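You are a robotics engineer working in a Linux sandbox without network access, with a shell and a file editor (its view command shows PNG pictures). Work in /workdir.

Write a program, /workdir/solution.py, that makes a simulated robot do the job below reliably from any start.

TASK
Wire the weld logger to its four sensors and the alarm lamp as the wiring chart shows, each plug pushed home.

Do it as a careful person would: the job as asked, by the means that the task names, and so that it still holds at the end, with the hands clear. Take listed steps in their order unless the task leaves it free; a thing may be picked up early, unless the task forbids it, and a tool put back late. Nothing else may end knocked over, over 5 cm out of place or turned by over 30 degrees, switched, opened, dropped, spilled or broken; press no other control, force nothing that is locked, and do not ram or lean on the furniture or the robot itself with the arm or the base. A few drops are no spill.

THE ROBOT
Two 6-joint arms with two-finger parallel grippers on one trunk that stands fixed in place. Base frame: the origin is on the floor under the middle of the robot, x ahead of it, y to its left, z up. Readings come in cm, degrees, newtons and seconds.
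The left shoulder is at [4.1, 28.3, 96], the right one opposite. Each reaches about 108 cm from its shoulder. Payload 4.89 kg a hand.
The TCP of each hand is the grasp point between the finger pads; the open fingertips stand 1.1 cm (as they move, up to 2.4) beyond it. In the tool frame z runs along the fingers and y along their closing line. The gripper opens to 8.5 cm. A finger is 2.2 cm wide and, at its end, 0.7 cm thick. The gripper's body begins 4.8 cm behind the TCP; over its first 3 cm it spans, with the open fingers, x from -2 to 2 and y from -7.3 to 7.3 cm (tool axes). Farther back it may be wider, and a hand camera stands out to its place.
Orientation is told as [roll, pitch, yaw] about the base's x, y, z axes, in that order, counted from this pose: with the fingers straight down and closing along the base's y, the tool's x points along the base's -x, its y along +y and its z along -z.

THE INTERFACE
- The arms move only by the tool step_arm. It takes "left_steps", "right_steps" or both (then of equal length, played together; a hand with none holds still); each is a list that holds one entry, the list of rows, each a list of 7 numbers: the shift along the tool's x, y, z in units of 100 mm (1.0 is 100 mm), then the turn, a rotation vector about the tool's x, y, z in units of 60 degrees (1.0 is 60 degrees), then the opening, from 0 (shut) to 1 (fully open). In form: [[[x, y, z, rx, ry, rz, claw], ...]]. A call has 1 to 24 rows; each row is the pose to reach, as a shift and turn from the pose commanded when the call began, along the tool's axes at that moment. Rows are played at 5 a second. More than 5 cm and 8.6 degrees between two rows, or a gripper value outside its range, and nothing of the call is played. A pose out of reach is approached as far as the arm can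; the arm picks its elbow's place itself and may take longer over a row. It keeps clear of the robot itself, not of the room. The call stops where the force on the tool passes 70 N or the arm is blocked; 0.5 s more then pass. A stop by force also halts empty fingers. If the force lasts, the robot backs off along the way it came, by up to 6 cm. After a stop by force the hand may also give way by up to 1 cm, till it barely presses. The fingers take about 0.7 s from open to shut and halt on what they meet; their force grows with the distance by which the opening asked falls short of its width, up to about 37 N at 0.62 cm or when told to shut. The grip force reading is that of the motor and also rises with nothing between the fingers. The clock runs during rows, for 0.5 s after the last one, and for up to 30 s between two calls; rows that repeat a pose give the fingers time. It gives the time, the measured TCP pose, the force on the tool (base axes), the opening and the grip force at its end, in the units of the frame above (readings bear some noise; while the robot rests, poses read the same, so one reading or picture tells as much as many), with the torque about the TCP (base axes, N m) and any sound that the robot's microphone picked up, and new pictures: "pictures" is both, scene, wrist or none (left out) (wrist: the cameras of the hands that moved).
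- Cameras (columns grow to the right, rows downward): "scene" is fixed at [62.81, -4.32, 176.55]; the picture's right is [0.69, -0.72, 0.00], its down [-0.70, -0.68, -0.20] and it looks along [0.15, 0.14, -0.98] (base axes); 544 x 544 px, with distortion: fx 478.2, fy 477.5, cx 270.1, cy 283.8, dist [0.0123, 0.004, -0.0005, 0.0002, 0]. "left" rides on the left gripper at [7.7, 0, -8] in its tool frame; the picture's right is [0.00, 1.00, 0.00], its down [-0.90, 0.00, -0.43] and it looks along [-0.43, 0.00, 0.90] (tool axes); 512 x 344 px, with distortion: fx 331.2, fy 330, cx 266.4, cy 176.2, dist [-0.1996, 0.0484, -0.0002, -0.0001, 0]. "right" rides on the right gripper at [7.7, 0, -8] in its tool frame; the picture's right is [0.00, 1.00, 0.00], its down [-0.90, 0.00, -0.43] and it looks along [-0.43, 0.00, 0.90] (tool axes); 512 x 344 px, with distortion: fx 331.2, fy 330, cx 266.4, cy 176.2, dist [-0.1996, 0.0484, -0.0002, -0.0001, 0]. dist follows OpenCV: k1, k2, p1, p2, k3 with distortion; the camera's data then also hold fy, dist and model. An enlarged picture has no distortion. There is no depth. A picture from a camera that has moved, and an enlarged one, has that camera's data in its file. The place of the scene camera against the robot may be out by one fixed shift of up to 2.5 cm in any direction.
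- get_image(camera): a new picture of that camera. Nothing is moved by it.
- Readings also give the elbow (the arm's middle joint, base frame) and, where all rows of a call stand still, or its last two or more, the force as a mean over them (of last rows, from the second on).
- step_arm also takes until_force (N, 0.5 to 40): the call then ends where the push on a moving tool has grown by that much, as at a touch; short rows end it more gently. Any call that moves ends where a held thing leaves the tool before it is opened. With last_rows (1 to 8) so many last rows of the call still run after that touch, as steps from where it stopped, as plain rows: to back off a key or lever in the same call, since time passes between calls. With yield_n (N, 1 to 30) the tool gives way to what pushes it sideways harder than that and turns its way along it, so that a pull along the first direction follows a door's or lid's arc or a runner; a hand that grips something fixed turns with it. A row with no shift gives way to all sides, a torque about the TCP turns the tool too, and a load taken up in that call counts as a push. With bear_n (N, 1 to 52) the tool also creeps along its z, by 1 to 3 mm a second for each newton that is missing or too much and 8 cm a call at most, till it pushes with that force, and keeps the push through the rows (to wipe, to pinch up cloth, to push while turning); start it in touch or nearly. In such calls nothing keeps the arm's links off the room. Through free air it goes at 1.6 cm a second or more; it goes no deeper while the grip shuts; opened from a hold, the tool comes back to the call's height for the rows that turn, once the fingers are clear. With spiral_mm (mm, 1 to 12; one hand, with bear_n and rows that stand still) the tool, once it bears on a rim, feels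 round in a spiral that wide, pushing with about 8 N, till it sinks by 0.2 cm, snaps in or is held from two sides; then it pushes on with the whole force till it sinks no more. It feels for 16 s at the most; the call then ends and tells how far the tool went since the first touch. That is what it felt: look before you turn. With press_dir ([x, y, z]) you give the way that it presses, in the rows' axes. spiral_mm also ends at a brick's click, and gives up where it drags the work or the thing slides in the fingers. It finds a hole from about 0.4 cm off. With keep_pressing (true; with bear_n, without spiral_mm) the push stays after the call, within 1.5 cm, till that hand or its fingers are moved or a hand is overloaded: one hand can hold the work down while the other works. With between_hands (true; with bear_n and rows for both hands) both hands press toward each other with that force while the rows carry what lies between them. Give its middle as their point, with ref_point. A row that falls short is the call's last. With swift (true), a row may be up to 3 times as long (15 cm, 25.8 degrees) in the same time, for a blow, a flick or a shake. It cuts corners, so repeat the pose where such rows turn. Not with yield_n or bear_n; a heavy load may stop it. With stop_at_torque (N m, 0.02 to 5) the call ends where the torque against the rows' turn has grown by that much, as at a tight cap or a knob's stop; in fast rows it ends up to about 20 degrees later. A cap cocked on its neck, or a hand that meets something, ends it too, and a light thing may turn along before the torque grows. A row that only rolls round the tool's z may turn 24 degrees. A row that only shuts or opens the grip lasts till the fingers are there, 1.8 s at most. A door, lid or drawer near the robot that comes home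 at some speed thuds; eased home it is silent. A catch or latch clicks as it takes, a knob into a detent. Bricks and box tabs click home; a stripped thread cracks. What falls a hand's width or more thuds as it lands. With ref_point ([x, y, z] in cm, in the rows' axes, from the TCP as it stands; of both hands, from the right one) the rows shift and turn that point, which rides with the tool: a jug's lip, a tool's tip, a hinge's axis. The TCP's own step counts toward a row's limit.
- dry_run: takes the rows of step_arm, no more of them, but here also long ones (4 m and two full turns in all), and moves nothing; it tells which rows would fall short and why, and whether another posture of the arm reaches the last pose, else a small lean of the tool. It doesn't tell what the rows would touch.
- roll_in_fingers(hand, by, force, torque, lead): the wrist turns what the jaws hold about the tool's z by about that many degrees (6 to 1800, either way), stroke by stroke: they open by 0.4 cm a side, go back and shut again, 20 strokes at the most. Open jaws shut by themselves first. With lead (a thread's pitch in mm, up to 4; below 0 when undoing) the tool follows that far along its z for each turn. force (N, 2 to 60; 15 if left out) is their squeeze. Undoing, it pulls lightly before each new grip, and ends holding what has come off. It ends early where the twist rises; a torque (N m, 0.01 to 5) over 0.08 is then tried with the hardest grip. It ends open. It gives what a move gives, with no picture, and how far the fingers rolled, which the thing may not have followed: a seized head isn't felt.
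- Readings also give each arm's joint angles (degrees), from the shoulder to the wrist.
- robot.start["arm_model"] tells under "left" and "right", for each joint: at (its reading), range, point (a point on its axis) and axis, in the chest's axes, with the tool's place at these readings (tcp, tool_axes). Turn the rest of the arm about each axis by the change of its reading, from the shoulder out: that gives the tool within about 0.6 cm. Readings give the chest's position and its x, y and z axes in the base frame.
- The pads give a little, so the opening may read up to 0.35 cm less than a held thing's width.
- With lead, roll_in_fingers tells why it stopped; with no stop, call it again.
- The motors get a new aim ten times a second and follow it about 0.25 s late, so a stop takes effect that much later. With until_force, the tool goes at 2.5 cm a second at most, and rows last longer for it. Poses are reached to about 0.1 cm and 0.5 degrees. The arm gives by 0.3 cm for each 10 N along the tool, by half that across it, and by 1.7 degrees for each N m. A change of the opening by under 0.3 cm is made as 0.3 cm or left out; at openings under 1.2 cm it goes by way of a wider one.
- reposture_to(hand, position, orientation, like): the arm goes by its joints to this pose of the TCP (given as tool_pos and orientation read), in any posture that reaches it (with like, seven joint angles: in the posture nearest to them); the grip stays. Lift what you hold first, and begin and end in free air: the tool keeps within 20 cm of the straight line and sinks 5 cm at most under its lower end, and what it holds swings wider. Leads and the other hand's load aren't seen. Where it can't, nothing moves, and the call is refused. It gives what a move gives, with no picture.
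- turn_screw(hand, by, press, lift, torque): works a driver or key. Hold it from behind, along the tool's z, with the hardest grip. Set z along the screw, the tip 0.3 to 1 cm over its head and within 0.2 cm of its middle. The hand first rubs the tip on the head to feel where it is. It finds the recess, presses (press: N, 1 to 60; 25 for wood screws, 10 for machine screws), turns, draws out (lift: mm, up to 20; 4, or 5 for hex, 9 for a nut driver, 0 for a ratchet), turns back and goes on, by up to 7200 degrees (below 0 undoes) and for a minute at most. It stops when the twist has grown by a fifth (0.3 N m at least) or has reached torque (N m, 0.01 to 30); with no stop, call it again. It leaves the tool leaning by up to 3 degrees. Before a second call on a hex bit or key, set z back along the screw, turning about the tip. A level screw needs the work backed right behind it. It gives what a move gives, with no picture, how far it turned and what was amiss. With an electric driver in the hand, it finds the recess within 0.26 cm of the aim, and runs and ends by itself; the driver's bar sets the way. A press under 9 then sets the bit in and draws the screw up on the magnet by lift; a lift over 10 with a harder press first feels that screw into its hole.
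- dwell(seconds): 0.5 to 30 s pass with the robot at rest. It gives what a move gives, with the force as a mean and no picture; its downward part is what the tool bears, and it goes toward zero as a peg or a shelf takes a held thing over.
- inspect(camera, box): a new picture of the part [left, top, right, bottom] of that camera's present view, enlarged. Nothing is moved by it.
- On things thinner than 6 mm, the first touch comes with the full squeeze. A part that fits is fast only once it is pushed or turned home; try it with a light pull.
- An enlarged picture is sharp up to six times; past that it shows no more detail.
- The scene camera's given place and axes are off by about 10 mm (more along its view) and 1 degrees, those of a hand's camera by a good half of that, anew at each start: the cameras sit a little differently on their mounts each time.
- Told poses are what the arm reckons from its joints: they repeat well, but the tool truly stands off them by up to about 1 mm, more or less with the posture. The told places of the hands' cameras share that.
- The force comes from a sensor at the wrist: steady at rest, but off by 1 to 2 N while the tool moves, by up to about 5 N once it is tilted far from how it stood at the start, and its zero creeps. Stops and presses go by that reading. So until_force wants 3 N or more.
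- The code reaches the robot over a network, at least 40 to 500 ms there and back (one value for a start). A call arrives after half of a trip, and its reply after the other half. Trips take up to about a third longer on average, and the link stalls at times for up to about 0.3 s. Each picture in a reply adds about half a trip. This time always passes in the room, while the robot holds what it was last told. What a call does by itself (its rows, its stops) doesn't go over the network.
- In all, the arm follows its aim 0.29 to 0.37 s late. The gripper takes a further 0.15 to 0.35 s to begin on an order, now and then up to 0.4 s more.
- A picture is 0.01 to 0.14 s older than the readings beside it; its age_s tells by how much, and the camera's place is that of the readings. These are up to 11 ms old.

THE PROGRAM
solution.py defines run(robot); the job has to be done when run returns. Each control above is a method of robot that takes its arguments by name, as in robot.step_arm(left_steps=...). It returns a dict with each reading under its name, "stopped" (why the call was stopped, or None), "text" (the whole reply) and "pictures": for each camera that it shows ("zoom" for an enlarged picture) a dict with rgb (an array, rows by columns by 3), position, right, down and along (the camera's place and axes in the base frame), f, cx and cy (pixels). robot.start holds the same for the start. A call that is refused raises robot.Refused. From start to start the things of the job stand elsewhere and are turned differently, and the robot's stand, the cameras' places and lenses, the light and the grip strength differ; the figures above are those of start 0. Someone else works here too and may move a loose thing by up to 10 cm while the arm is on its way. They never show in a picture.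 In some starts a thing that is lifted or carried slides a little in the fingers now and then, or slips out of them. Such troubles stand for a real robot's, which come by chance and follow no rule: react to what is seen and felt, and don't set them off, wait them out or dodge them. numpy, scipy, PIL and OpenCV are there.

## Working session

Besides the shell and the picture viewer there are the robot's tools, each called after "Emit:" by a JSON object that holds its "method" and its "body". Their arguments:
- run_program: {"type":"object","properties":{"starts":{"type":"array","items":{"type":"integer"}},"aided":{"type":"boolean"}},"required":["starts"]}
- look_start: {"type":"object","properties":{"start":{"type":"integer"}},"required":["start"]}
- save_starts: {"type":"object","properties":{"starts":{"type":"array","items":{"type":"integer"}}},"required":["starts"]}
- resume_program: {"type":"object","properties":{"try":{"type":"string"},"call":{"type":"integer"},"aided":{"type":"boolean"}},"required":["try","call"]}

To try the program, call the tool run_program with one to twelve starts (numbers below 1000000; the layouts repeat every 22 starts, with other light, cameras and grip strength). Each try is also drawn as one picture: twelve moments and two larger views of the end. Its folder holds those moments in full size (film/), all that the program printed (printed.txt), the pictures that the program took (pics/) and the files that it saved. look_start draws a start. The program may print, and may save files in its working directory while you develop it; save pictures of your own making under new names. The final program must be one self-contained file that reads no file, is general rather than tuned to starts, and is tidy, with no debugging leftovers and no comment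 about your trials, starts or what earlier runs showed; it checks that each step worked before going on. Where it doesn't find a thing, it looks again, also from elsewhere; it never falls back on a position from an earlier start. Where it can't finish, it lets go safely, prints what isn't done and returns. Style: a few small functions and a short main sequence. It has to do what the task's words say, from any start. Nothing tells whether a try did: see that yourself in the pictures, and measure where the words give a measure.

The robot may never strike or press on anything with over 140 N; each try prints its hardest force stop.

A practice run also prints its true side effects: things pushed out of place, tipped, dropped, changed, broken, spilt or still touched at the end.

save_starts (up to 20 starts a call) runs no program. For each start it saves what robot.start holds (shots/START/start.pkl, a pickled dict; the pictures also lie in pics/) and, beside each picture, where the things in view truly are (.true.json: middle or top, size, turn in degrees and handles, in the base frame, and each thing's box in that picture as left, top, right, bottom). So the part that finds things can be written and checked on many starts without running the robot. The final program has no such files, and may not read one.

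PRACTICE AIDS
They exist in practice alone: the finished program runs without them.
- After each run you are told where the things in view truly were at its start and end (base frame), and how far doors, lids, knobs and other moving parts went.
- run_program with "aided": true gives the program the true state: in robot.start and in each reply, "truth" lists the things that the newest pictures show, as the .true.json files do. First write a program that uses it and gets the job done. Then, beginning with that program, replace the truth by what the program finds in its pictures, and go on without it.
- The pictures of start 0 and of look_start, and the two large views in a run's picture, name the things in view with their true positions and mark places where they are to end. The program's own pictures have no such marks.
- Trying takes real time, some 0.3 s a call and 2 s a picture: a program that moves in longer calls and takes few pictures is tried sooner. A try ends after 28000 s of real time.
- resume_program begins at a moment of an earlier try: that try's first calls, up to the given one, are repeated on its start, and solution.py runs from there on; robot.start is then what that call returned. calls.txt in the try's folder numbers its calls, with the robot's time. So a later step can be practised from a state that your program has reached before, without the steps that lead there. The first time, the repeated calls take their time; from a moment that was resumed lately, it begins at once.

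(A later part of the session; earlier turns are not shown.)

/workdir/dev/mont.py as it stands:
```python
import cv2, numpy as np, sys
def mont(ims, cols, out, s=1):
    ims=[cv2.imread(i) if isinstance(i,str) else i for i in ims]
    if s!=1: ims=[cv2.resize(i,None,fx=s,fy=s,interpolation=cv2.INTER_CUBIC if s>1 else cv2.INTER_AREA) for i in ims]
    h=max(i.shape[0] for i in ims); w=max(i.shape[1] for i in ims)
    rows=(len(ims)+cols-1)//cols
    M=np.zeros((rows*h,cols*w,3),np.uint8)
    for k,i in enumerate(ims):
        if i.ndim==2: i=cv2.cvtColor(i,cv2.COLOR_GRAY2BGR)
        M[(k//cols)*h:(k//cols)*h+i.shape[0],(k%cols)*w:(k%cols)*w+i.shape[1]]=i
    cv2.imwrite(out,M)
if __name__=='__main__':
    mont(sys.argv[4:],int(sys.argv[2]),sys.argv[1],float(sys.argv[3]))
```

View /workdir/v/a.png

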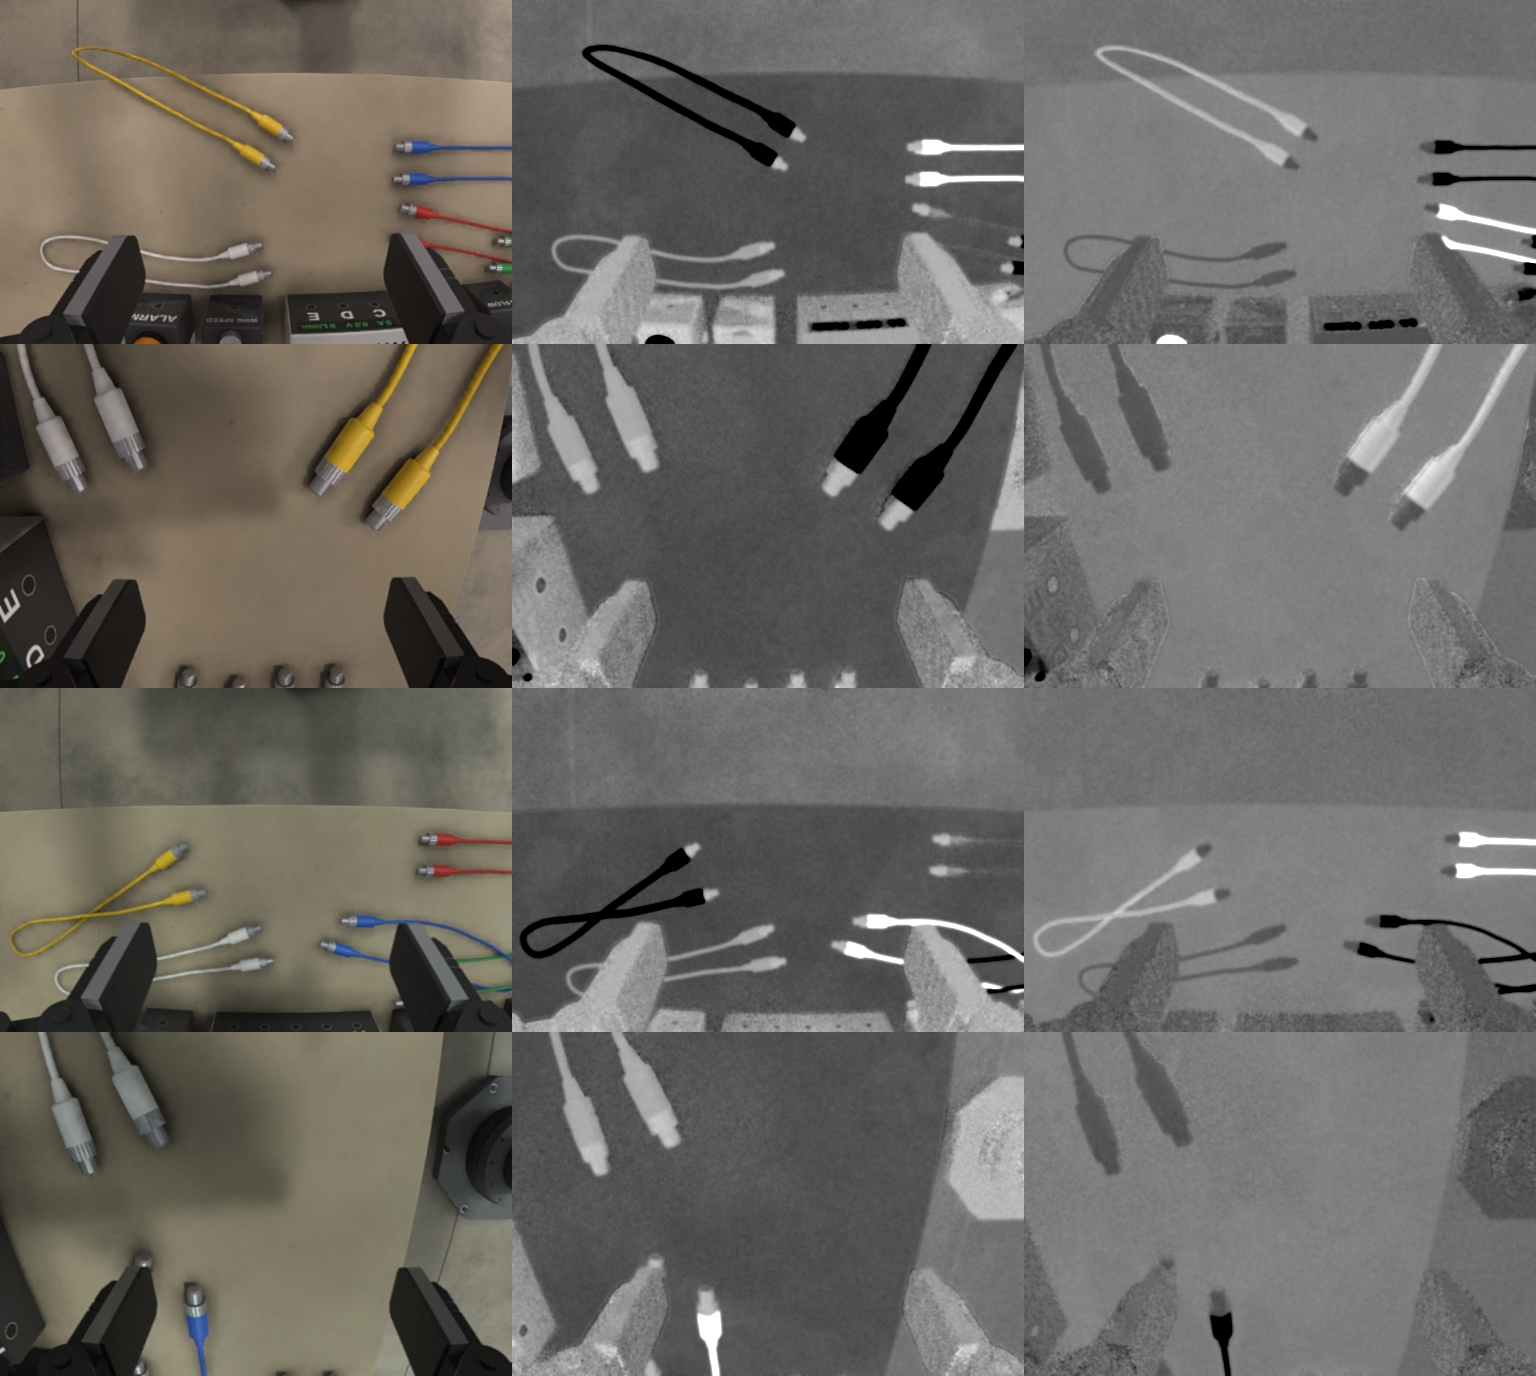

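```bash
cd /workdir; cat > dev/p1_vision.py <<'E'
"""Wire the weld logger to its sensors and the alarm lamp. Lengths in cm, angles in degrees."""
from collections import namedtuple
from itertools import product

import cv2
import numpy as np
from scipy import ndimage
from scipy.optimize import least_squares
from scipy.spatial.transform import Rotation

# The wiring chart: lead, device, input of the logger.
CHART = [("green", "GAS FLOW", "A"), ("red", "CURRENT", "B"), ("blue", "VOLTAGE", "D"),
         ("white", "ALARM", "C"), ("yellow", "WIRE SPEED", "E")]

# The row of devices: each socket's distance to the left of the logger's middle.
SOCKETS = {"CURRENT": 36.5, "VOLTAGE": 27.0, "GAS FLOW": 17.5, "A": 8.0, "B": 4.0, "C": 0.0,
           "D": -4.0, "E": -8.0, "WIRE SPEED": -17.5, "ALARM": -27.0}
BENCH_Z, SOCKET_Z, RING_RADIUS = 74.0, 77.8, 0.6

# A plug, along its axis from its middle: boot, coloured barrel, metal nut, metal nose.
TAIL, SHOULDER, NUT, NOSE, TIP = -2.8, -1.55, 1.0, 1.9, 2.8
RADIUS, NOSE_RADIUS = 0.75, 0.52

# Hues as (log red/green, log blue/green), counted from the hue of the bench top.
HUES = {"red": (0.8, 0.11), "blue": (-0.4, 0.66), "green": (-0.72, -0.29),
        "yellow": (0.09, -0.82), "grey": (-0.07, 0.16)}

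UP = np.array([0.0, 0.0, 1.0])
Plug = namedtuple("Plug", "colour centre axis score")


def unit(v):
    return v / np.linalg.norm(v, axis=-1, keepdims=True)


def heading(yaw, rise=0.0):
    yaw, rise = np.broadcast_arrays(np.radians(yaw), np.radians(rise))
    return np.stack([np.cos(yaw) * np.cos(rise), np.sin(yaw) * np.cos(rise), np.sin(rise)], -1)


def yaw_of(v):
    return np.degrees(np.arctan2(v[1], v[0]))


def ramp(x, low, high):
    return np.clip((x - low) / (high - low), 0, 1)


def grid(*ranges):
    return np.stack(np.meshgrid(*ranges, indexing="ij"), -1).reshape(-1, len(ranges))


# ---------------------------------------------------------------- pictures

class View:
    """A picture with its camera. `mount` corrects the camera's told place and axes."""

    def __init__(self, picture, mount=np.zeros(6), bench_hue=None):
        self.picture, self.bench_hue, self.layers = picture, bench_hue, {}
        told = np.array([picture["right"], picture["down"], picture["along"]], float)
        self.origin = picture["position"] + mount[:3] @ told
        self.axes = Rotation.from_rotvec(mount[3:], degrees=True).as_matrix() @ told
        self.focal = np.array([picture["f"], picture.get("fy", picture["f"])])
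        self.middle = np.array([picture["cx"], picture["cy"]])
        self.dist = picture.get("dist", np.zeros(5))

    def project(self, points):
        q = (points - self.origin) @ self.axes.T
        x, y = np.clip(np.moveaxis(q[..., :2] / np.maximum(q[..., 2:], 0.1), -1, 0), -1.5, 1.5)
        k1, k2, p1, p2, k3 = self.dist
        r = x * x + y * y
        gain = 1 + r * (k1 + r * (k2 + r * k3))
        bent = np.stack([x * gain + 2 * p1 * x * y + p2 * (r + 2 * x * x),
                         y * gain + 2 * p2 * x * y + p1 * (r + 2 * y * y)], -1)
        return bent * self.focal + self.middle

    def sees(self, points, margin=8):
        pixel, size = self.project(points), np.array(self.picture["rgb"].shape[1::-1])
        return ((pixel > margin) & (pixel < size - margin)).all(-1)

    def sample(self, name, points, outside=0.0):
        """The values of a layer where the points appear."""
        pixel = self.project(points)
        return ndimage.map_coordinates(self.layer(name), [pixel[..., 1], pixel[..., 0]],
                                       order=1, cval=outside)

    def layer(self, name):
        if name not in self.layers:
            self.layers[name] = self.make_layer(name).astype(np.float32)
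        return self.layers[name]

    def make_layer(self, name):
        rgb = self.picture["rgb"].astype(np.float32)
        if name == "light":
            return np.log(rgb.mean(2) + 15)
        if name in ("redness", "blueness"):
            log = np.log(cv2.GaussianBlur(rgb, (0, 0), 0.8) + 8)
            return log[..., 0 if name == "redness" else 2] - log[..., 1]
        hue = np.dstack([self.layer("redness"), self.layer("blueness")]) - self.bench_hue
        if name == "bench":
            return ramp(np.linalg.norm(hue, axis=2), 0.11, 0.05)
        if name == "shine":
            weight = self.layer("bench") ** 2 + 1e-4
            blur = lambda image: ndimage.uniform_filter(ndimage.uniform_filter(image, 41), 41)
            return self.layer("light") - blur(weight * self.layer("light")) / blur(weight)
        if name == "metal":
            return self.layer("grey") * ramp(self.layer("shine"), -0.8, -0.55)
        if name == "white":
            return self.layer("grey") * ramp(self.layer("shine"), -0.1, 0.12)
        share = hue @ HUES[name] / np.dot(HUES[name], HUES[name])
        astray = np.abs(hue @ unit(np.array([HUES[name][1], -HUES[name][0]])))
        if name == "grey":
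            return ramp(share, 0.2, 0.75) * ramp(share, 2.6, 1.9) * ramp(astray, 0.16, 0.08)
        return ramp(share, 0.3, 0.75) * ramp(astray / np.maximum(share, 0.3), 0.45, 0.3)


# ---------------------------------------------------------------- the row of sockets

class Row:
    """The row of devices: `middle` is the logger's middle socket, `inward` points into it."""

    def __init__(self, x, y, yaw):
        self.pose, self.middle = np.array([x, y, yaw]), np.array([x, y, SOCKET_Z])
        self.yaw, self.inward, self.left = yaw, heading(yaw), heading(yaw + 90)

    def socket(self, name):
        return self.middle + SOCKETS[name] * self.left

    def point(self, before, left, z):
        return self.middle - before * self.inward + left * self.left + (z - SOCKET_Z) * UP

    def local(self, points):
        """Distance before the front faces, distance to the left, height."""
        d = points - self.middle
        return -d @ self.inward, d @ self.left, points[..., 2]


def ring_score(view, centres, left, spokes=16):
    """How well a socket's thin bright ring shows round each centre."""
    ridges = []
    for angle in np.arange(spokes) * 2 * np.pi / spokes:
        spoke = RING_RADIUS * (np.cos(angle) * left + np.sin(angle) * UP)
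        inner, ring, outer = (view.sample("light", centres + k * spoke, 9) for k in (0.55, 1, 1.45))
        ridges.append(np.minimum(ring - np.maximum(inner, outer), 0.5))
    return np.sort(ridges, 0)[:spokes * 3 // 4].mean(0)


def guess_row(views):
    """The rough place of the row that puts the most sockets on rings, and its score."""
    xs, ys = np.arange(72, 102, 0.12), np.arange(-70, 70, 0.12)
    points = grid(xs, ys, [SOCKET_Z])
    evidence = 0
    for view in views:
        score, seen = np.zeros(len(points)), view.sees(points)
        score[seen] = ring_score(view, points[seen], heading(90), 12)
        score = np.clip(score, 0, 0.12).reshape(len(xs), len(ys))
        evidence = evidence + ndimage.gaussian_filter(ndimage.maximum_filter(score, (9, 11)), 3)
    places, best = grid(np.arange(74, 100, 0.3), np.arange(-30, 25, 0.3)), (0, None)
    for yaw in np.arange(-10, 10.1, 1.0):
        spots = places[:, None] + np.outer(list(SOCKETS.values()), heading(yaw + 90)[:2])
        index = ((spots - (xs[0], ys[0])) / 0.12).T
        total = ndimage.map_coordinates(evidence, index, order=0).sum(0)
        if total.max() > best[0]:
            best = total.max(), Row(*places[total.argmax()], yaw)
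    return best


def find_ring(view, guess, left, reach):
    """The centre of the ring near a guess, in the plane of the face, or None."""
    if not view.sees(guess, 12):
        return None
    for span, step, blur in ((reach, 0.06, 1), (0.09, 0.015, 1.5)):
        steps = np.arange(-span, span + 1e-6, step)
        centres = guess + grid(steps, steps) @ np.array([left, UP])
        score = ring_score(view, centres, left, 24).reshape(len(steps), -1)
        score = ndimage.gaussian_filter(score, blur)
        guess = centres[score.argmax()]
    return guess if score.max() > 0.045 else None


def adjust(pictures, row, mounts, reach):
    """Fit the row's place and the hand cameras' mounts to the rings in (side, picture) pairs."""
    sightings = []
    for side, picture in pictures:
        view = View(picture, mounts[side])
        rings = {name: find_ring(view, row.socket(name), row.left, reach) for name in SOCKETS}
        rings = {name: ring for name, ring in rings.items() if ring is not None}
        if rings:
            points = np.array(list(rings.values()))
            scale = np.linalg.norm(points - view.origin, axis=1)[:, None] / view.focal
            sightings.append((side, picture, list(rings), view.project(points), scale))

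    def unpack(x):
        return Row(*x[:3]), dict(zip(mounts, x[3:].reshape(-1, 6)))

    def misses(x):
        row, mounts = unpack(x)
        return np.vstack([np.zeros((0, 2))] + [
            (View(picture, mounts[side]).project(np.array([row.socket(n) for n in names])) - pixels)
            * scale for side, picture, names, pixels, scale in sightings])

    fit = least_squares(lambda x: np.r_[misses(x).ravel() / 0.04, x[3:] / 1.0],
                        np.concatenate([row.pose, *mounts.values()]), loss="soft_l1")
    return *unpack(fit.x), np.linalg.norm(misses(fit.x), axis=1)


# ---------------------------------------------------------------- plugs

def plug_probes():
    """Points (along, across, toward the camera) that a plug's parts cover or leave free."""
    def flanks(stations, across):
        return [(s, side * t, 0) for s in stations for t in across for side in (-1, 1)]

    def arcs(stations):
        return [(s, RADIUS * np.sin(a), RADIUS * np.cos(a)) for s in stations for a in (-0.7, 0, 0.7)]

    barrel, nut, near = (-1.3, -0.6, 0.1, 0.7), (1.3, 1.65), np.array([0.07, 0.22])
    return [np.array(points) for points in (
        flanks(barrel, RADIUS - near) + arcs([-1.2, -0.4, *(NUT - near)]) + flanks([-2, -2.6], [0.15]),
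        flanks(nut, RADIUS - near) + arcs(NUT + near) + flanks(TIP - near, [0.1, 0.35]),
        flanks(barrel, RADIUS + near) + flanks([-2.3, -2.8], [0.68]),
        flanks(nut, RADIUS + near) + flanks([2.6], NOSE_RADIUS + near) + flanks(TIP + near, [0.1, 0.3]))]


PROBES = plug_probes()


def plug_score(view, colour, centres, axes):
    """How well a plug of this colour shows at each pose, up to 1."""
    sight = view.origin - centres
    across = unit(np.cross(sight, axes))
    frames = np.stack([axes, across, np.cross(axes, across)], 1)
    body, head, by_body, by_head = (centres[:, None] + probes @ frames for probes in PROBES)
    rim = -np.sign((sight * axes).sum(1))[:, None, None] * NOSE_RADIUS * 0.85 * frames[:, None, 2]
    head[:, -8:] += rim
    by_head[:, -8:] += rim
    body, by_body = view.sample(colour, body).mean(1), view.sample(colour, by_body).mean(1)
    head, by_head = view.sample("metal", head).mean(1), view.sample("metal", by_head).mean(1)
    return (body - 0.7 * by_body).clip(0) * (0.3 + 0.7 * (head - 0.7 * by_head))


def fit_plug(views, colour, centre, yaw, spans=(0.6, 0.6, 0, 12, 0), rounds=5):
    """Refine a plug's pose (x, y, z, yaw, rise) by a shrinking search over the given spans."""
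    pose, spans = np.r_[centre, yaw, 0.0], np.array(spans, float)
    steps = np.linspace(-1, 1, 5 if np.count_nonzero(spans) <= 3 else 3)
    offsets = grid(*(steps if span else [0] for span in spans)) * spans
    for k in range(rounds):
        poses = pose + offsets * (0.5 if len(steps) == 5 else 0.75) ** k
        axes = heading(poses[:, 3], poses[:, 4])
        score = np.mean([plug_score(view, colour, poses[:, :3], axes) for view in views], 0)
        pose = poses[score.argmax()]
    return Plug(colour, pose[:3], heading(*pose[3:]), score.max())


def distinct(plugs):
    """The best of the plugs that stand for the same one."""
    kept = []
    for plug in sorted(plugs, key=lambda p: -p.score):
        if all(axis_gap(plug, other) > 1.0 for other in kept):
            kept.append(plug)
    return kept


def axis_gap(a, b):
    along = np.linspace(-1.3, 1.7, 7)[:, None]
    ends = (a.centre + along * a.axis)[:, None] - (b.centre + along * b.axis)
    return np.linalg.norm(ends[..., :2], axis=2).min()


def find_plugs(view, colour, row):
    """The plugs of one colour that lie on the bench before the devices."""
    befores, lefts = np.arange(0.4, 31, 0.2), np.arange(-60, 70, 0.2)
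    spots = grid(befores, lefts)
    points = row.point(spots[:, :1], spots[:, 1:], BENCH_Z + RADIUS)
    cover = view.sample(colour, points).reshape(len(befores), -1) > 0.5
    depth = ndimage.distance_transform_edt(cover).ravel() * 0.2
    found, turns = [], grid([-0.8, 0, 0.8], np.arange(0, 360, 15))
    for _ in range(14):
        if depth.max() < 0.55:
            break
        seed = points[depth.argmax()]
        depth[np.linalg.norm(points - seed, axis=1) < 1.1] = 0
        axes = heading(turns[:, 1])
        centres = seed + turns[:, :1] * axes
        score = plug_score(view, colour, centres, axes)
        ahead = axes @ axes[score.argmax()] > 0
        for k in (score.argmax(), np.where(ahead, -1, score).argmax()):
            if score[k] > 0.15:
                found.append(fit_plug([view], colour, centres[k], turns[k, 1]))
    return distinct(p for p in found if p.score > 0.3)
E
cat > dev/t_det.py <<'E'
import sys,pickle,time; sys.path.insert(0,'dev')
from p1_vision import *
from mont import mont
np.set_printoptions(precision=2,suppress=True,linewidth=200)
ims=[]
for f in sys.argv[1:]:
    o=pickle.load(open(f,'rb')); t0=time.time()
    pics=[(s,o[f'{s}{k}']['pictures'][s]) for k in range(1,8) for s in ('left','right')]
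    sc,row=guess_row([View(p) for s,p in pics[:2]]); t1=time.time(); g=row.pose
    mounts={'left':np.zeros(6),'right':np.zeros(6)}
    for reach in (1.6,.5): row,mounts,e=adjust(pics,row,mounts,reach)
    print(f,'guess',round(sc,2),g,row.pose,len(e),'med %.3f max %.2f'%(np.median(e),e.max()),'t %.1f %.1f'%(t1-t0,time.time()-t1))
    truth={}
    for k,v in o.items():
        for t in v.get('truth',[]):
            if 'plug' in t['name']: truth[tuple(t['centre'])]=t['name'].split()[0]
    for s in ('left','right'):
        v=View(o[s+'0']['pictures'][s],mounts[s]); G=grid(np.arange(6,24,.5),np.arange(-20,20,.5)); P=row.point(G[:,:1],G[:,1:],74); P=P[v.sees(P)]
        hue=np.array([np.median(v.sample(n,P)) for n in ('redness','blueness')])
        for k in (0,7):
            v=View(o[f'{s}{k}']['pictures'][s],mounts[s],hue); out=[]; t0=time.time()
            for c in ('red','blue','green','yellow','white'):
                for p in find_plugs(v,c,row):
                    T=[np.array(t) for t,n in truth.items() if n==c]; d=min((p.centre-t for t in T),key=np.linalg.norm)
                    out.append('%s%.2f(%+.1f,%+.1f)'%(c[0],p.score,d[0]*10,d[1]*10))
            print('  ',s[0],k,' '.join(out),'%.1fs'%(time.time()-t0))
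E
python3 dev/t_det.py runs/005_start{0,4,20,11}/out.pkl
```

```text
runs/005_start0/out.pkl guess 0.79 [86.  -4.5  0. ] [86.05 -4.46 -0.06] 60 med 0.020 max 0.04 t 0.8 2.4
   l 0 r0.64(+2.1,-0.2) r0.63(+3.0,-1.1) b0.75(+2.2,+0.7) b0.74(+2.3,+0.8) g0.65(+3.5,-0.7) g0.62(+2.7,-0.5) y0.54(+2.2,-2.7) y0.53(+2.2,-3.0) w0.72(+2.8,-5.4) w0.71(+3.0,-4.8) w0.58(-3.0,+462.7) w0.41(-9.6,+486.3) w0.40(+12.3,+72.9) 0.6s
   l 7 r0.66(+1.7,-1.3) r0.62(+0.7,-0.8) b0.92(+1.4,+0.9) b0.86(+1.0,+0.5) g0.68(+1.9,-0.6) g0.47(+2.7,-2.2) w0.38(+17.7,+156.8) 0.4s
   r 0 r0.57(+2.0,+3.4) r0.57(+3.0,+3.4) b0.47(+2.8,+4.8) g0.47(+3.2,+2.6) y0.56(+2.6,+2.0) y0.52(+2.4,+1.6) w0.73(+2.9,+0.2) w0.69(+3.2,+1.1) w0.45(-16.7,+198.2) w0.32(+12.6,+221.6) 0.5s
   r 7 y0.53(+1.3,+3.3) y0.50(+1.0,+3.1) w0.88(+2.0,+0.2) w0.85(+2.3,+1.0) w0.46(+33.7,+121.4) 0.3s
runs/005_start4/out.pkl guess 0.64 [ 90.5 -14.4  -3. ] [ 90.88 -14.54  -0.07] 39 med 0.018 max 0.05 t 0.8 1.7
   l 0 r0.68(+1.0,-0.7) r0.66(+0.8,-1.2) b0.72(+0.9,-1.2) g0.64(+1.1,-1.1) g0.55(+2.3,-1.1) w0.71(+2.8,-5.9) w0.70(+2.8,-6.5) w0.37(+79.9,+55.3) w0.35(-7.3,+500.2) 0.4s
   l 7 r0.69(-0.5,+0.0) r0.66(-0.5,+0.0) b0.32(+1.2,+12.2) g0.42(+0.9,-0.1) g0.40(-0.9,-3.8) w0.32(+30.9,+149.0) 0.3s
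   r 0 r0.54(+1.0,+3.3) r0.54(+1.2,+3.0) b0.71(+1.1,+0.6) b0.70(+1.2,+1.0) y0.57(+1.5,-2.8) y0.53(+0.8,-3.2) w0.77(+2.0,-1.5) w0.77(+1.7,-1.7) w0.36(+13.6,-158.8) 0.4s
   r 7 b0.60(-1.1,+6.6) w0.94(-0.8,+1.4) w0.92(+0.2,+0.5) w0.33(-190.9,+1.3) 0.2s
runs/005_start20/out.pkl guess 1.2 [85.7 -4.2  1. ] [85.91 -4.55 -0.07] 62 med 0.025 max 0.08 t 0.9 2.4
   l 0 r0.61(+1.4,-1.4) r0.61(+1.7,-1.7) b0.72(+1.6,-0.6) b0.72(+1.6,+0.1) g0.50(+3.0,+0.3) g0.48(+2.7,+0.4) y0.54(+1.5,-5.1) y0.51(+1.3,-3.8) w0.70(+1.7,-3.9) w0.41(+12.6,-25.7) w0.35(+65.2,-62.3) w0.34(+20.3,+378.4) 0.5s
   l 7 r0.63(-0.6,-2.5) r0.62(-0.9,-2.5) b0.90(-0.0,-0.2) b0.84(-0.3,-0.7) g0.64(+0.9,-0.1) g0.59(+1.4,-1.0) w0.50(+43.1,+43.8) w0.36(-0.1,-1.6) w0.35(-6.9,+174.9) w0.35(-0.1,-0.4) 0.5s
   r 0 r0.62(+0.6,+1.2) r0.62(+0.5,+1.2) b0.55(+1.5,+2.6) b0.54(+1.9,+2.3) g0.38(+4.0,+4.9) y0.59(+1.3,-0.2) y0.59(+1.7,-0.5) w0.75(+1.4,-1.2) w0.74(+1.9,-1.7) w0.36(+33.8,+130.2) 0.5s
   r 7 y0.63(-0.8,+0.3) y0.59(-1.2,+1.2) w0.83(-0.4,+1.5) w0.48(+58.2,+51.1) 0.2s
runs/005_start11/out.pkl guess 0.94 [ 90.8 -14.4  -1. ] [ 90.98 -14.32   0.08] 39 med 0.020 max 0.06 t 0.7 1.8
   l 0 r0.66(+1.1,+1.0) r0.40(+1.6,+0.3) b0.70(+0.9,+0.6) b0.67(+2.0,+0.3) g0.57(+1.7,-0.8) w0.73(+1.6,-3.1) w0.72(+1.4,-2.7) w0.46(+13.1,+110.5) w0.41(+12.5,+511.1) w0.36(+62.0,+61.6) w0.34(+21.6,+87.8) 0.5s
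   l 7 r0.77(-0.2,-0.3) r0.43(-0.3,-1.1) b0.72(-0.7,-1.5) b0.67(+0.1,-2.9) 0.3s
   r 0 r0.58(+0.1,+4.8) b0.73(+2.2,+2.7) b0.71(+0.4,+2.8) g0.67(+2.0,+2.4) g0.63(+2.0,+3.1) y0.55(+1.4,-0.0) y0.53(+1.4,-0.2) w0.79(+1.9,+1.4) w0.75(+2.1,+1.1) w0.44(-9.3,-130.9) w0.39(+10.5,+246.3) w0.37(-13.5,-143.0) 0.5s
   r 7 b0.57(-3.4,+8.8) b0.45(-1.2,+7.9) g0.69(+0.9,+4.7) g0.53(+1.1,+5.6) w0.93(+0.8,+2.2) w0.90(+1.6,+2.0) w0.33(-214.2,-6.1) 0.3s
```

```bash
cd /workdir; cat > dev/t_cal2.py <<'E'
import sys,pickle,time; sys.path.insert(0,'dev')
from p1_vision import *
np.set_printoptions(precision=2,suppress=True,linewidth=200)
for f in sys.argv[1:]:
    o=pickle.load(open(f,'rb'))
    pics=[(s,o[f'{s}{k}']['pictures'][s]) for k in range(1,8) for s in ('left','right')]
    sc,row=guess_row([View(p) for s,p in pics[:2]])
    mounts={'left':np.zeros(6),'right':np.zeros(6)}
    for reach in (1.6,.5): row,mounts,e=adjust(pics,row,mounts,reach)
    truth={}
    for k,v in o.items():
        for t in v.get('truth',[]):
            if 'plug' in t['name']: truth[tuple(t['centre'])]=t['name'].split()[0]
    for s in ('left','right'):
        v=View(o[s+'0']['pictures'][s],mounts[s]); G=grid(np.arange(6,24,.5),np.arange(-20,20,.5)); P=row.point(G[:,:1],G[:,1:],74); P=P[v.sees(P)]
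        hue=np.array([np.median(v.sample(n,P)) for n in ('redness','blueness')])
        obs=[];rings=[]
        for k in range(8):
            pic=o[f'{s}{k}']['pictures'][s]; v=View(pic,mounts[s],hue)
            for n in SOCKETS:
                r=find_ring(v,row.socket(n),row.left,.5) if k else None
                if r is not None: rings.append((pic,n,v.project(r),np.linalg.norm(r-v.origin)/330))
            for c in ('red','blue','green','yellow','white'):
                for p in find_plugs(v,c,row):
                    T=[np.array(t) for t,n in truth.items() if n==c]; t=min(T,key=lambda t:np.linalg.norm(p.centre-t)).copy(); t[2]=74.75
                    if p.score>.5 and np.linalg.norm(t-p.centre)<1: obs.append((pic,t,v.project(p.centre),np.linalg.norm(t-v.origin)/330,p.axis,c=='white'))
        for free in (0,1):
            def res(x):
                def V(pic):
                    q=dict(pic); q['f']=pic['f']*(1+x[12]/100); q['fy']=pic['fy']*(1+x[12]/100); return View(q,x[:6])
                r=Row(*x[6:9])
                return np.r_[np.ravel([(V(p).project(r.socket(n)+UP*x[9])-uv)*w/.03 for p,n,uv,w in rings]),np.ravel([(V(p).project(t+a*x[10+wh])-uv)*w/.06 for p,t,uv,w,a,wh in obs]),x[10:12]/.3,x[12]*(.1 if free else 1000)]
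            S=least_squares(res,np.r_[mounts[s],row.pose,0,0,0,0],loss='soft_l1')
            print(f[5:16],s[0],'m',S.x[:6],'row',S.x[6:9],'dz,shift,shiftw,f%',S.x[9:],'cost %.0f n %d'%(S.cost,len(S.fun)))
E
python3 dev/t_cal2.py runs/005_start{0,4,20,17,19}/out.pkl
```

```text
005_start0/ l m [-0.43  0.38 -1.33  0.54 -0.66  0.49] row [86.06 -4.46  0.07] dz,shift,shiftw,f% [-0.3  -0.11 -0.2   0.  ] cost 54 n 143
005_start0/ l m [-0.43  0.38 -1.34  0.54 -0.66  0.48] row [86.06 -4.46  0.06] dz,shift,shiftw,f% [-0.3  -0.11 -0.2   0.05] cost 54 n 143
005_start0/ r m [ 0.18 -0.01  1.14 -0.09  0.   -0.58] row [86.08 -4.5  -0.21] dz,shift,shiftw,f% [-0.32 -0.08 -0.02  0.  ] cost 61 n 121
005_start0/ r m [ 0.16 -0.02  1.04 -0.06 -0.04 -0.57] row [86.09 -4.5  -0.2 ] dz,shift,shiftw,f% [-0.33 -0.07 -0.02  0.41] cost 61 n 121
005_start4/ l m [-0.12 -0.53 -0.02 -0.62 -0.56 -0.25] row [ 90.97 -14.44   0.07] dz,shift,shiftw,f% [-0.16 -0.07 -0.32  0.  ] cost 17 n 101
005_start4/ l m [-0.12 -0.53 -0.02 -0.62 -0.55 -0.25] row [ 90.97 -14.44   0.07] dz,shift,shiftw,f% [-0.16 -0.07 -0.32  0.03] cost 17 n 101
005_start4/ r m [-0.15  0.3   0.19  0.03  0.34  0.24] row [ 90.88 -14.52   0.05] dz,shift,shiftw,f% [-0.18 -0.16 -0.06  0.  ] cost 67 n 125
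005_start4/ r m [-0.15  0.3   0.14  0.04  0.34  0.24] row [ 90.88 -14.52   0.06] dz,shift,shiftw,f% [-0.18 -0.16 -0.06  0.19] cost 67 n 125
005_start20 l m [ 0.17  0.03 -0.52  0.23  0.03 -0.18] row [85.94 -4.5  -0.04] dz,shift,shiftw,f% [-0.24 -0.08 -0.26  0.  ] cost 39 n 145
005_start20 l m [ 0.18  0.03 -0.53  0.24  0.03 -0.18] row [85.94 -4.5  -0.04] dz,shift,shiftw,f% [-0.24 -0.08 -0.26  0.06] cost 39 n 145
005_start20 r m [-0.13 -0.17  0.89  0.08  0.16 -0.46] row [85.92 -4.6  -0.03] dz,shift,shiftw,f% [-0.18 -0.1  -0.16  0.  ] cost 10 n 105
005_start20 r m [-0.14 -0.17  0.86  0.08  0.15 -0.45] row [85.92 -4.6  -0.03] dz,shift,shiftw,f% [-0.18 -0.1  -0.16  0.09] cost 10 n 105
005_start17 l m [ 0.26  0.28 -0.23 -0.05  0.04 -0.8 ] row [86.02  5.58  0.  ] dz,shift,shiftw,f% [-0.23 -0.12  0.05 -0.  ] cost 40 n 139
005_start17 l m [ 0.26  0.28 -0.22 -0.05  0.04 -0.8 ] row [86.02  5.58  0.  ] dz,shift,shiftw,f% [-0.23 -0.12  0.05 -0.05] cost 40 n 139
005_start17 r m [-0.3  -0.54 -0.55  0.15 -0.04 -0.33] row [86.07  5.54 -0.34] dz,shift,shiftw,f% [-0.21  0.08 -0.01  0.  ] cost 32 n 71
005_start17 r m [-0.47 -0.6  -1.03  0.32 -0.41 -0.25] row [86.05  5.54 -0.24] dz,shift,shiftw,f% [-0.22  0.07 -0.06  2.01] cost 26 n 71
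005_start19 l m [ 0.1  -0.82  0.52  0.2  -0.22  0.15] row [85.97 -4.49 -0.02] dz,shift,shiftw,f% [-0.2  -0.04 -0.37  0.  ] cost 44 n 141
005_start19 l m [ 0.1  -0.84  0.36  0.25 -0.2   0.14] row [85.97 -4.5  -0.04] dz,shift,shiftw,f% [-0.21 -0.04 -0.27  0.67] cost 42 n 141
005_start19 r m [ 0.16  0.29  0.57 -0.17  0.11 -0.5 ] row [85.97 -4.62 -0.02] dz,shift,shiftw,f% [-0.19 -0.19 -0.18 -0.  ] cost 36 n 117
005_start19 r m [ 0.19  0.31  0.69 -0.22  0.17 -0.51] row [85.97 -4.62 -0.03] dz,shift,shiftw,f% [-0.19 -0.2  -0.19 -0.52] cost 35 n 117
```

```bash
cd /workdir; sed -i 's/74.0, 77.8, 0.6/74.0, 77.55, 0.6/' dev/p1_vision.py; cat > dev/p2_hand.py <<'E'


# ---------------------------------------------------------------- hands

FINGERS_DOWN = np.diag([-1.0, 1.0, -1.0])
FULL_OPENING = 8.5


def tool_axes(angles):
    """Columns x, y, z of the tool for (yaw, forward tilt of the fingers, sideways lean)."""
    yaw, tilt, lean = angles
    return Rotation.from_euler("yxz", [-tilt, lean, yaw], degrees=True).as_matrix() @ FINGERS_DOWN


class Hand:
    """One arm with its gripper and camera."""

    def __init__(self, robot, side):
        self.robot, self.side, self.sign = robot, side, 1 if side == "left" else -1
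        self.mount, self.bench_hue, self.opening = np.zeros(6), None, FULL_OPENING
        self.angles = np.zeros(3)
        self.read(robot.start)

    def read(self, reply):
        self.reply = reply
        self.place = np.array(reply[self.side + "_tool_pos"], float)
        self.force = np.array(reply[self.side + "_force"], float)
        self.width = reply[self.side + "_width"]
        turn = Rotation.from_euler("xyz", reply[self.side + "_orientation"], degrees=True)
        self.axes = turn.as_matrix() @ FINGERS_DOWN
        pitch, lean, yaw = turn.as_euler("yxz", degrees=True)
        yaw += 360 * round((self.angles[0] - yaw) / 360)
        self.angles = np.array([yaw, -pitch, lean])

    def play(self, poses, **options):
        """One call: a row for each (place, angles)."""
        rows = []
        for place, angles in poses:
            turn = Rotation.from_matrix(self.axes.T @ tool_axes(angles)).as_rotvec(degrees=True)
            shift = (place - self.place) @ self.axes
            rows.append([*(shift / 10).tolist(), *(turn / 60).tolist(), self.opening / FULL_OPENING])
        self.angles = poses[-1][1]
        self.read(self.robot.step_arm(**{self.side + "_steps": [rows]}, **options))
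        return not self.reply["stopped"]

    def move(self, *stops, step=4.0, settle=1, look=False, **options):
        """Go in straight lines through (place, angles) stops; False if the arm was stopped."""
        poses, last = [], np.r_[self.place, self.angles]
        for place, angles in stops:
            goal = np.r_[place, angles]
            count = max(np.linalg.norm((goal - last)[:3]) / step, np.abs(goal - last)[3:].sum() / 7.5)
            poses += [np.split(pose, 2) for pose in np.linspace(last, goal, int(count) + 2)[1:]]
            last = goal
        poses += poses[-1:] * settle
        for first in range(0, len(poses), 24):
            shown = {"pictures": "wrist"} if look and first + 24 >= len(poses) else {}
            if not self.play(poses[first:first + 24], **shown, **options):
                return False
        return True

    def shift(self, by, **options):
        return self.move((self.place + by, self.angles), **options)

    def grip(self, opening):
        self.opening = float(opening)
        self.shift(0, settle=5)

    def picture(self):
        shown = self.reply.get("pictures") or {}
        if self.side not in shown or self.reply is self.robot.start:
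            shown = self.robot.get_image(camera=self.side)["pictures"]
        return shown[self.side]

    def view(self):
        return View(self.picture(), self.mount, self.bench_hue)

    def look_from(self, place, angles, **options):
        self.move((place, angles), settle=2, look=True, **options)
        return self.view()
E
cat > dev/ex3.py <<'E'

import pickle
np.set_printoptions(precision=2,suppress=True,linewidth=200)
def run(robot):
    out={}
    H={s:Hand(robot,s) for s in ('left','right')}
    pics=[]
    for h in H.values(): h.move((np.array([60,38*h.sign,106.]),np.zeros(3)))
    for h in H.values():
        pics.append((h.side,h.look_from(np.array([73,-4+18*h.sign,90.]),[0,22,0]).picture))
    sc,row=guess_row([View(p) for s,p in pics]); print(sc,row.pose)
    for h in H.values(): h.move((np.array([60,38*h.sign,106.]),np.zeros(3)))
    h=H['left']
    for b,l,z,a in ((10,28,85,(0,22,0)),(7,26,86,(40,15,0)),(6,18,85,(0,0,0)),(8,12,86,(-40,15,0)),(9,4,84,(0,28,0))):
        pics.append((h.side,h.look_from(row.point(b,l,z),a).picture))
    mounts={s:np.zeros(6) for s in H}
    for reach in (1.6,.5): row,mounts,e=adjust(pics,row,mounts,reach)
    print(row.pose,mounts,len(e),np.median(e))
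    h.mount=mounts['left']
    v=h.look_from(row.point(14,14,104),(0,-15,0))
    G=grid(np.arange(6,24,.5),np.arange(-20,20,.5)); P=row.point(G[:,:1],G[:,1:],74); P=P[v.sees(P)]
    v.bench_hue=h.bench_hue=np.array([np.median(v.sample(n,P)) for n in ('redness','blueness')])
    plugs=find_plugs(v,'blue',row); print(plugs)
    p=min(plugs[:2],key=lambda p:p.centre[0])
    T=12
    def tcp(p,ang): return p.centre-0.25*p.axis-tool_axes(ang)[:,2]*1.85
    ang=np.array([yaw_of(p.axis),T,0]); h.opening=3.2
    v=h.look_from(tcp(p,ang)+UP*6+p.axis*-3,ang); out['pre']=v.picture
    p=fit_plug([v],'blue',p.centre,yaw_of(p.axis)); print(p)
    ang=np.array([yaw_of(p.axis),T,0]); g=tcp(p,ang)
    h.move((g+UP*3,ang)); h.move((g+UP*.6,ang),step=1.5); print('above',h.place,h.force,g)
    for k in range(10):
        h.shift(-UP*.1,settle=2); print(h.place,h.force,h.width)
        if h.force[2]>4: break
    h.shift(UP*.25)
    h.grip(0); print('grip',h.place,h.force,h.width,h.reply['left_gripper_force']); out['g']=(h.picture(),h.place,h.axes)
    h.shift(UP*6,step=1.5,look=True); out['lift']=(h.picture(),h.place,h.axes); print(h.reply['text'][:300])
    s=row.socket('VOLTAGE'); ang=np.array([row.yaw,T,0])
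    seat=s-row.inward*(NOSE+.25)-tool_axes(ang)[:,2]*1.85
    h.move((seat-row.inward*4+UP*3,ang),(seat-row.inward*3,ang),step=2,look=True,settle=2); out['front']=(h.picture(),h.place,h.axes)
    out['zoom']=(robot.inspect(camera='left',box=[180,200,350,343])['pictures']['zoom'],h.place,h.axes)
    h.move((seat-row.inward*1.3,ang),step=1,look=True,settle=2); out['near']=(h.picture(),h.place,h.axes)
    print('seat',seat)
    for k in range(24):
        h.shift(row.inward*.12,settle=2); print(h.place-seat,h.force,h.reply['left_moment'],[l for l in h.reply['text'].split('\n') if not l.startswith(('left','right','chest','t:'))])
        if h.force[0]<-35: break
    out['in']=(h.picture(),h.place,h.axes)
    for k in range(8):
        h.shift(-row.inward*.12,settle=2); print(h.place-seat,h.force)
        if h.force[0]>3: break
    h.grip(3); h.shift(UP*6,look=True); out['after']=(h.picture(),h.place,h.axes)
    print(h.reply.keys())
    out['mount']=h.mount; out['hue']=h.bench_hue; out['row']=row.pose
    pickle.dump(out,open('out.pkl','wb'))
E
cat dev/p1_vision.py dev/p2_hand.py dev/ex3.py > solution.py
```

```text
(no output)
```

Emit:
{"method": "run_program", "body": {"starts": [0]}}

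```text
start 0: the program ran to its end; ended at 91 s after 52 calls; force stops 0; side effects: none; picture: runs/006_start0/film.png
truly, at the start (base frame, cm): red lead middle [69.3, 17.2, 74.3]; red plug middle [68.7, 0.6, 74.7], turned 17.0 degrees; red plug middle [72.6, 1.0, 74.7], turned 18.0 degrees; blue lead middle [73.8, 30.1, 74.4]; blue plug middle [69.0, 14.4, 74.7], turned 164.0 degrees; blue plug middle [73.6, 13.2, 74.8], turned -151.0 degrees; green lead middle [76.8, 19.2, 74.4]; green plug middle [78.6, 2.6, 74.7], turned -172.0 degrees; green plug middle [82.4, 3.6, 74.7], turned -169.0 degrees; yellow lead middle [66.8, -25.2, 74.3]; yellow plug middle [66.3, -8.6, 74.7], turned 5.0 degrees; yellow plug middle [70.3, -9.0, 74.7], turned 59.0 degrees; white lead middle [81.6, -33.9, 74.3]; white plug middle [78.9, -17.5, 74.7], turned 37.0 degrees; white plug middle [82.9, -17.4, 74.7], turned 18.0 degrees
truly, at the end (base frame, cm): red lead middle [69.3, 17.1, 74.3]; red plug middle [68.3, 0.4, 74.8], turned 48.0 degrees; red plug middle [72.6, 1.0, 74.7], turned 19.0 degrees; blue lead middle [74.7, 30.5, 74.5]; blue plug middle [81.5, 17.6, 74.8], turned 42.0 degrees; blue plug middle [73.5, 13.3, 74.7], turned 173.0 degrees; green lead middle [76.6, 19.1, 74.4]; green plug middle [78.4, 2.6, 74.8], turned -169.0 degrees; green plug middle [82.2, 3.5, 74.8], turned -166.0 degrees; yellow lead middle [66.8, -25.2, 74.3]; yellow plug middle [66.3, -8.6, 74.7], turned 5.0 degrees; yellow plug middle [70.3, -9.0, 74.7], turned 59.0 degrees; white lead middle [81.6, -33.9, 74.3]; white plug middle [78.9, -17.5, 74.7], turned 37.0 degrees; white plug middle [82.9, -17.4, 74.7], turned 18.0 degrees; wiring chart middle [116.4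, 4.3, 91.4], turned -84.0 degrees
466)), Plug(colour='blue', centre=array([69.  , 14.44, 74.75]), axis=array([-0.06, -1.  ,  0.  ]), score=np.float32(0.7393416))]
Plug(colour='blue', centre=array([69.06, 14.54, 74.75]), axis=array([-0.07, -1.  ,  0.  ]), score=np.float32(0.7436872))
above [69.1  15.2  77.13] [-0.7  0.4 -0.1] [69.11 15.17 76.56]
[69.12 15.2  77.05] [-0.7  0.3 -0.1] 3.16
[69.09 15.2  76.97] [-0.6  0.5  0.1] 3.16
[69.1  15.2  76.92] [-0.4  0.2  1.5] 3.16
[69.11 15.21 76.89] [-0.4  0.3  2.5] 3.16
[69.12 15.21 76.86] [-0.4 -0.3  5.4] 3.16
grip [69.11 15.23 77.  ] [-1.3  0.2  2.6] 1.48 37.1
t: 51.7
left_tool_pos: [69.11, 15.23, 82.91]
left_orientation: [0.2, -12.0, -94.2]
left_force: [-0.6, -0.1, -0.6]
left_moment: [0.01, -0.07, -0.01]
left_width: 1.48
left_gripper_force: 37.4
left_joint angles: [7.4, 35.6, 0.0, 92.3, 128.9, 78.1, -86.7]
left_elbow: [30.51, 38.08, 130.5]
right_tool_pos
seat [83.53 22.49 79.36]
[-1.22 -0.04  0.03] [-0.2  0.2 -0.4] [-0.08, -0.03, -0.02] []
[-1.12 -0.03  0.  ] [-1.9 -0.1 -0.5] [-0.05, -0.05, -0.03] []
[-1.11 -0.03  0.01] [-5.5  0.3  0.4] [-0.04, 0.03, -0.03] []
[-1.1  -0.03  0.02] [-9.4  1.   1. ] [-0.06, 0.13, -0.02] []
[-1.09 -0.03  0.  ] [-13.9   1.7   1.8] [-0.05, 0.19, -0.01] []
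[-1.08 -0.03 -0.01] [-13.9   1.3   1.5] [-0.02, 0.19, 0.0] []
[-1.07 -0.02 -0.04] [-18.2   2.    2.4] [-0.05, 0.3, 0.0] []
[-1.03 -0.03 -0.02] [-21.5   2.3   2.7] [-0.05, 0.44, 0.01] []
[-1.02 -0.02 -0.06] [-25.4   2.7   2. ] [-0.05, 0.45, 0.01] []
[-0.92 -0.01 -0.19] [-25.4   3.    0.8] [-0.06, 0.46, 0.04] []
[-0.87 -0.01 -0.21] [-29.5   2.8   2.3] [-0.03, 0.59, 0.04] []
[-0.84 -0.03 -0.21] [-30.1   2.8   0.5] [0.0, 0.64, 0.04] []
[-0.83 -0.03 -0.2 ] [-34.5   2.9   1.2] [0.06, 0.69, 0.07] []
[-0.81 -0.03 -0.19] [-38.1   3.5   2.3] [0.04, 0.77, 0.05] []
[-0.82 -0.03 -0.21] [-35.5   3.6   2.4]
[-0.83 -0.04 -0.22] [-30.5   3.1   0.2]
[-0.83 -0.03 -0.22] [-27.9   1.3  -0.4]
[-0.84 -0.03 -0.23] [-25.9   2.3  -0.5]
[-0.85 -0.04 -0.24] [-21.    2.2  -1.1]
[-0.86 -0.03 -0.26] [-16.7   1.6  -1.9]
[-0.89 -0.04 -0.27] [-12.    1.1  -2.3]
[-0.9  -0.05 -0.25] [-7.5  1.  -2.4]
dict_keys(['stopped', 'text', 't', 'left_tool_pos', 'left_orientation', 'left_force', 'left_moment', 'left_width', 'left_gripper_force', 'left_joint angles', 'left_elbow', 'right_tool_pos', 'right_orientation', 'right_force', 'right_moment', 'right_width', 'right_gripper_force', 'right_joint angles', 'right_elbow', "left joints allow a turn about the tool's z of", 'chest position', 'chest axes', 'pictures'])
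```

```bash
cd /workdir; head -3 runs/006_start0/printed.txt | cut -c1-300; python3 - <<'E'
import sys; sys.path.insert(0,'dev')
import pickle
from mont import mont
o=pickle.load(open('runs/006_start0/out.pkl','rb'))
mont([o['pre']['rgb'][...,::-1]]+[o[k][0]['rgb'][...,::-1] for k in ('g','lift','front','zoom','near','in','after')],3,'v/a.png')
E
```

```text
0.7439857978125034 [85.7 -4.5  2. ]
[86.03 -4.52 -0.07] {'left': array([-0.38,  0.5 , -1.37,  0.37, -0.46,  0.41]), 'right': array([ 0.18, -0.01,  1.04, -0.04,  0.02, -0.56])} 34 0.012224811160416068
[Plug(colour='blue', centre=array([73.58, 13.28, 74.75]), axis=array([-0.11, -0.99,  0.  ]), score=np.float32(0.75699466)), Plug(colour='blue', centre=array([69.  , 14.44, 74.75]), axis=array([-0.06, -1.  ,  0.  ]), score=np.float32(0.7393416))]
```

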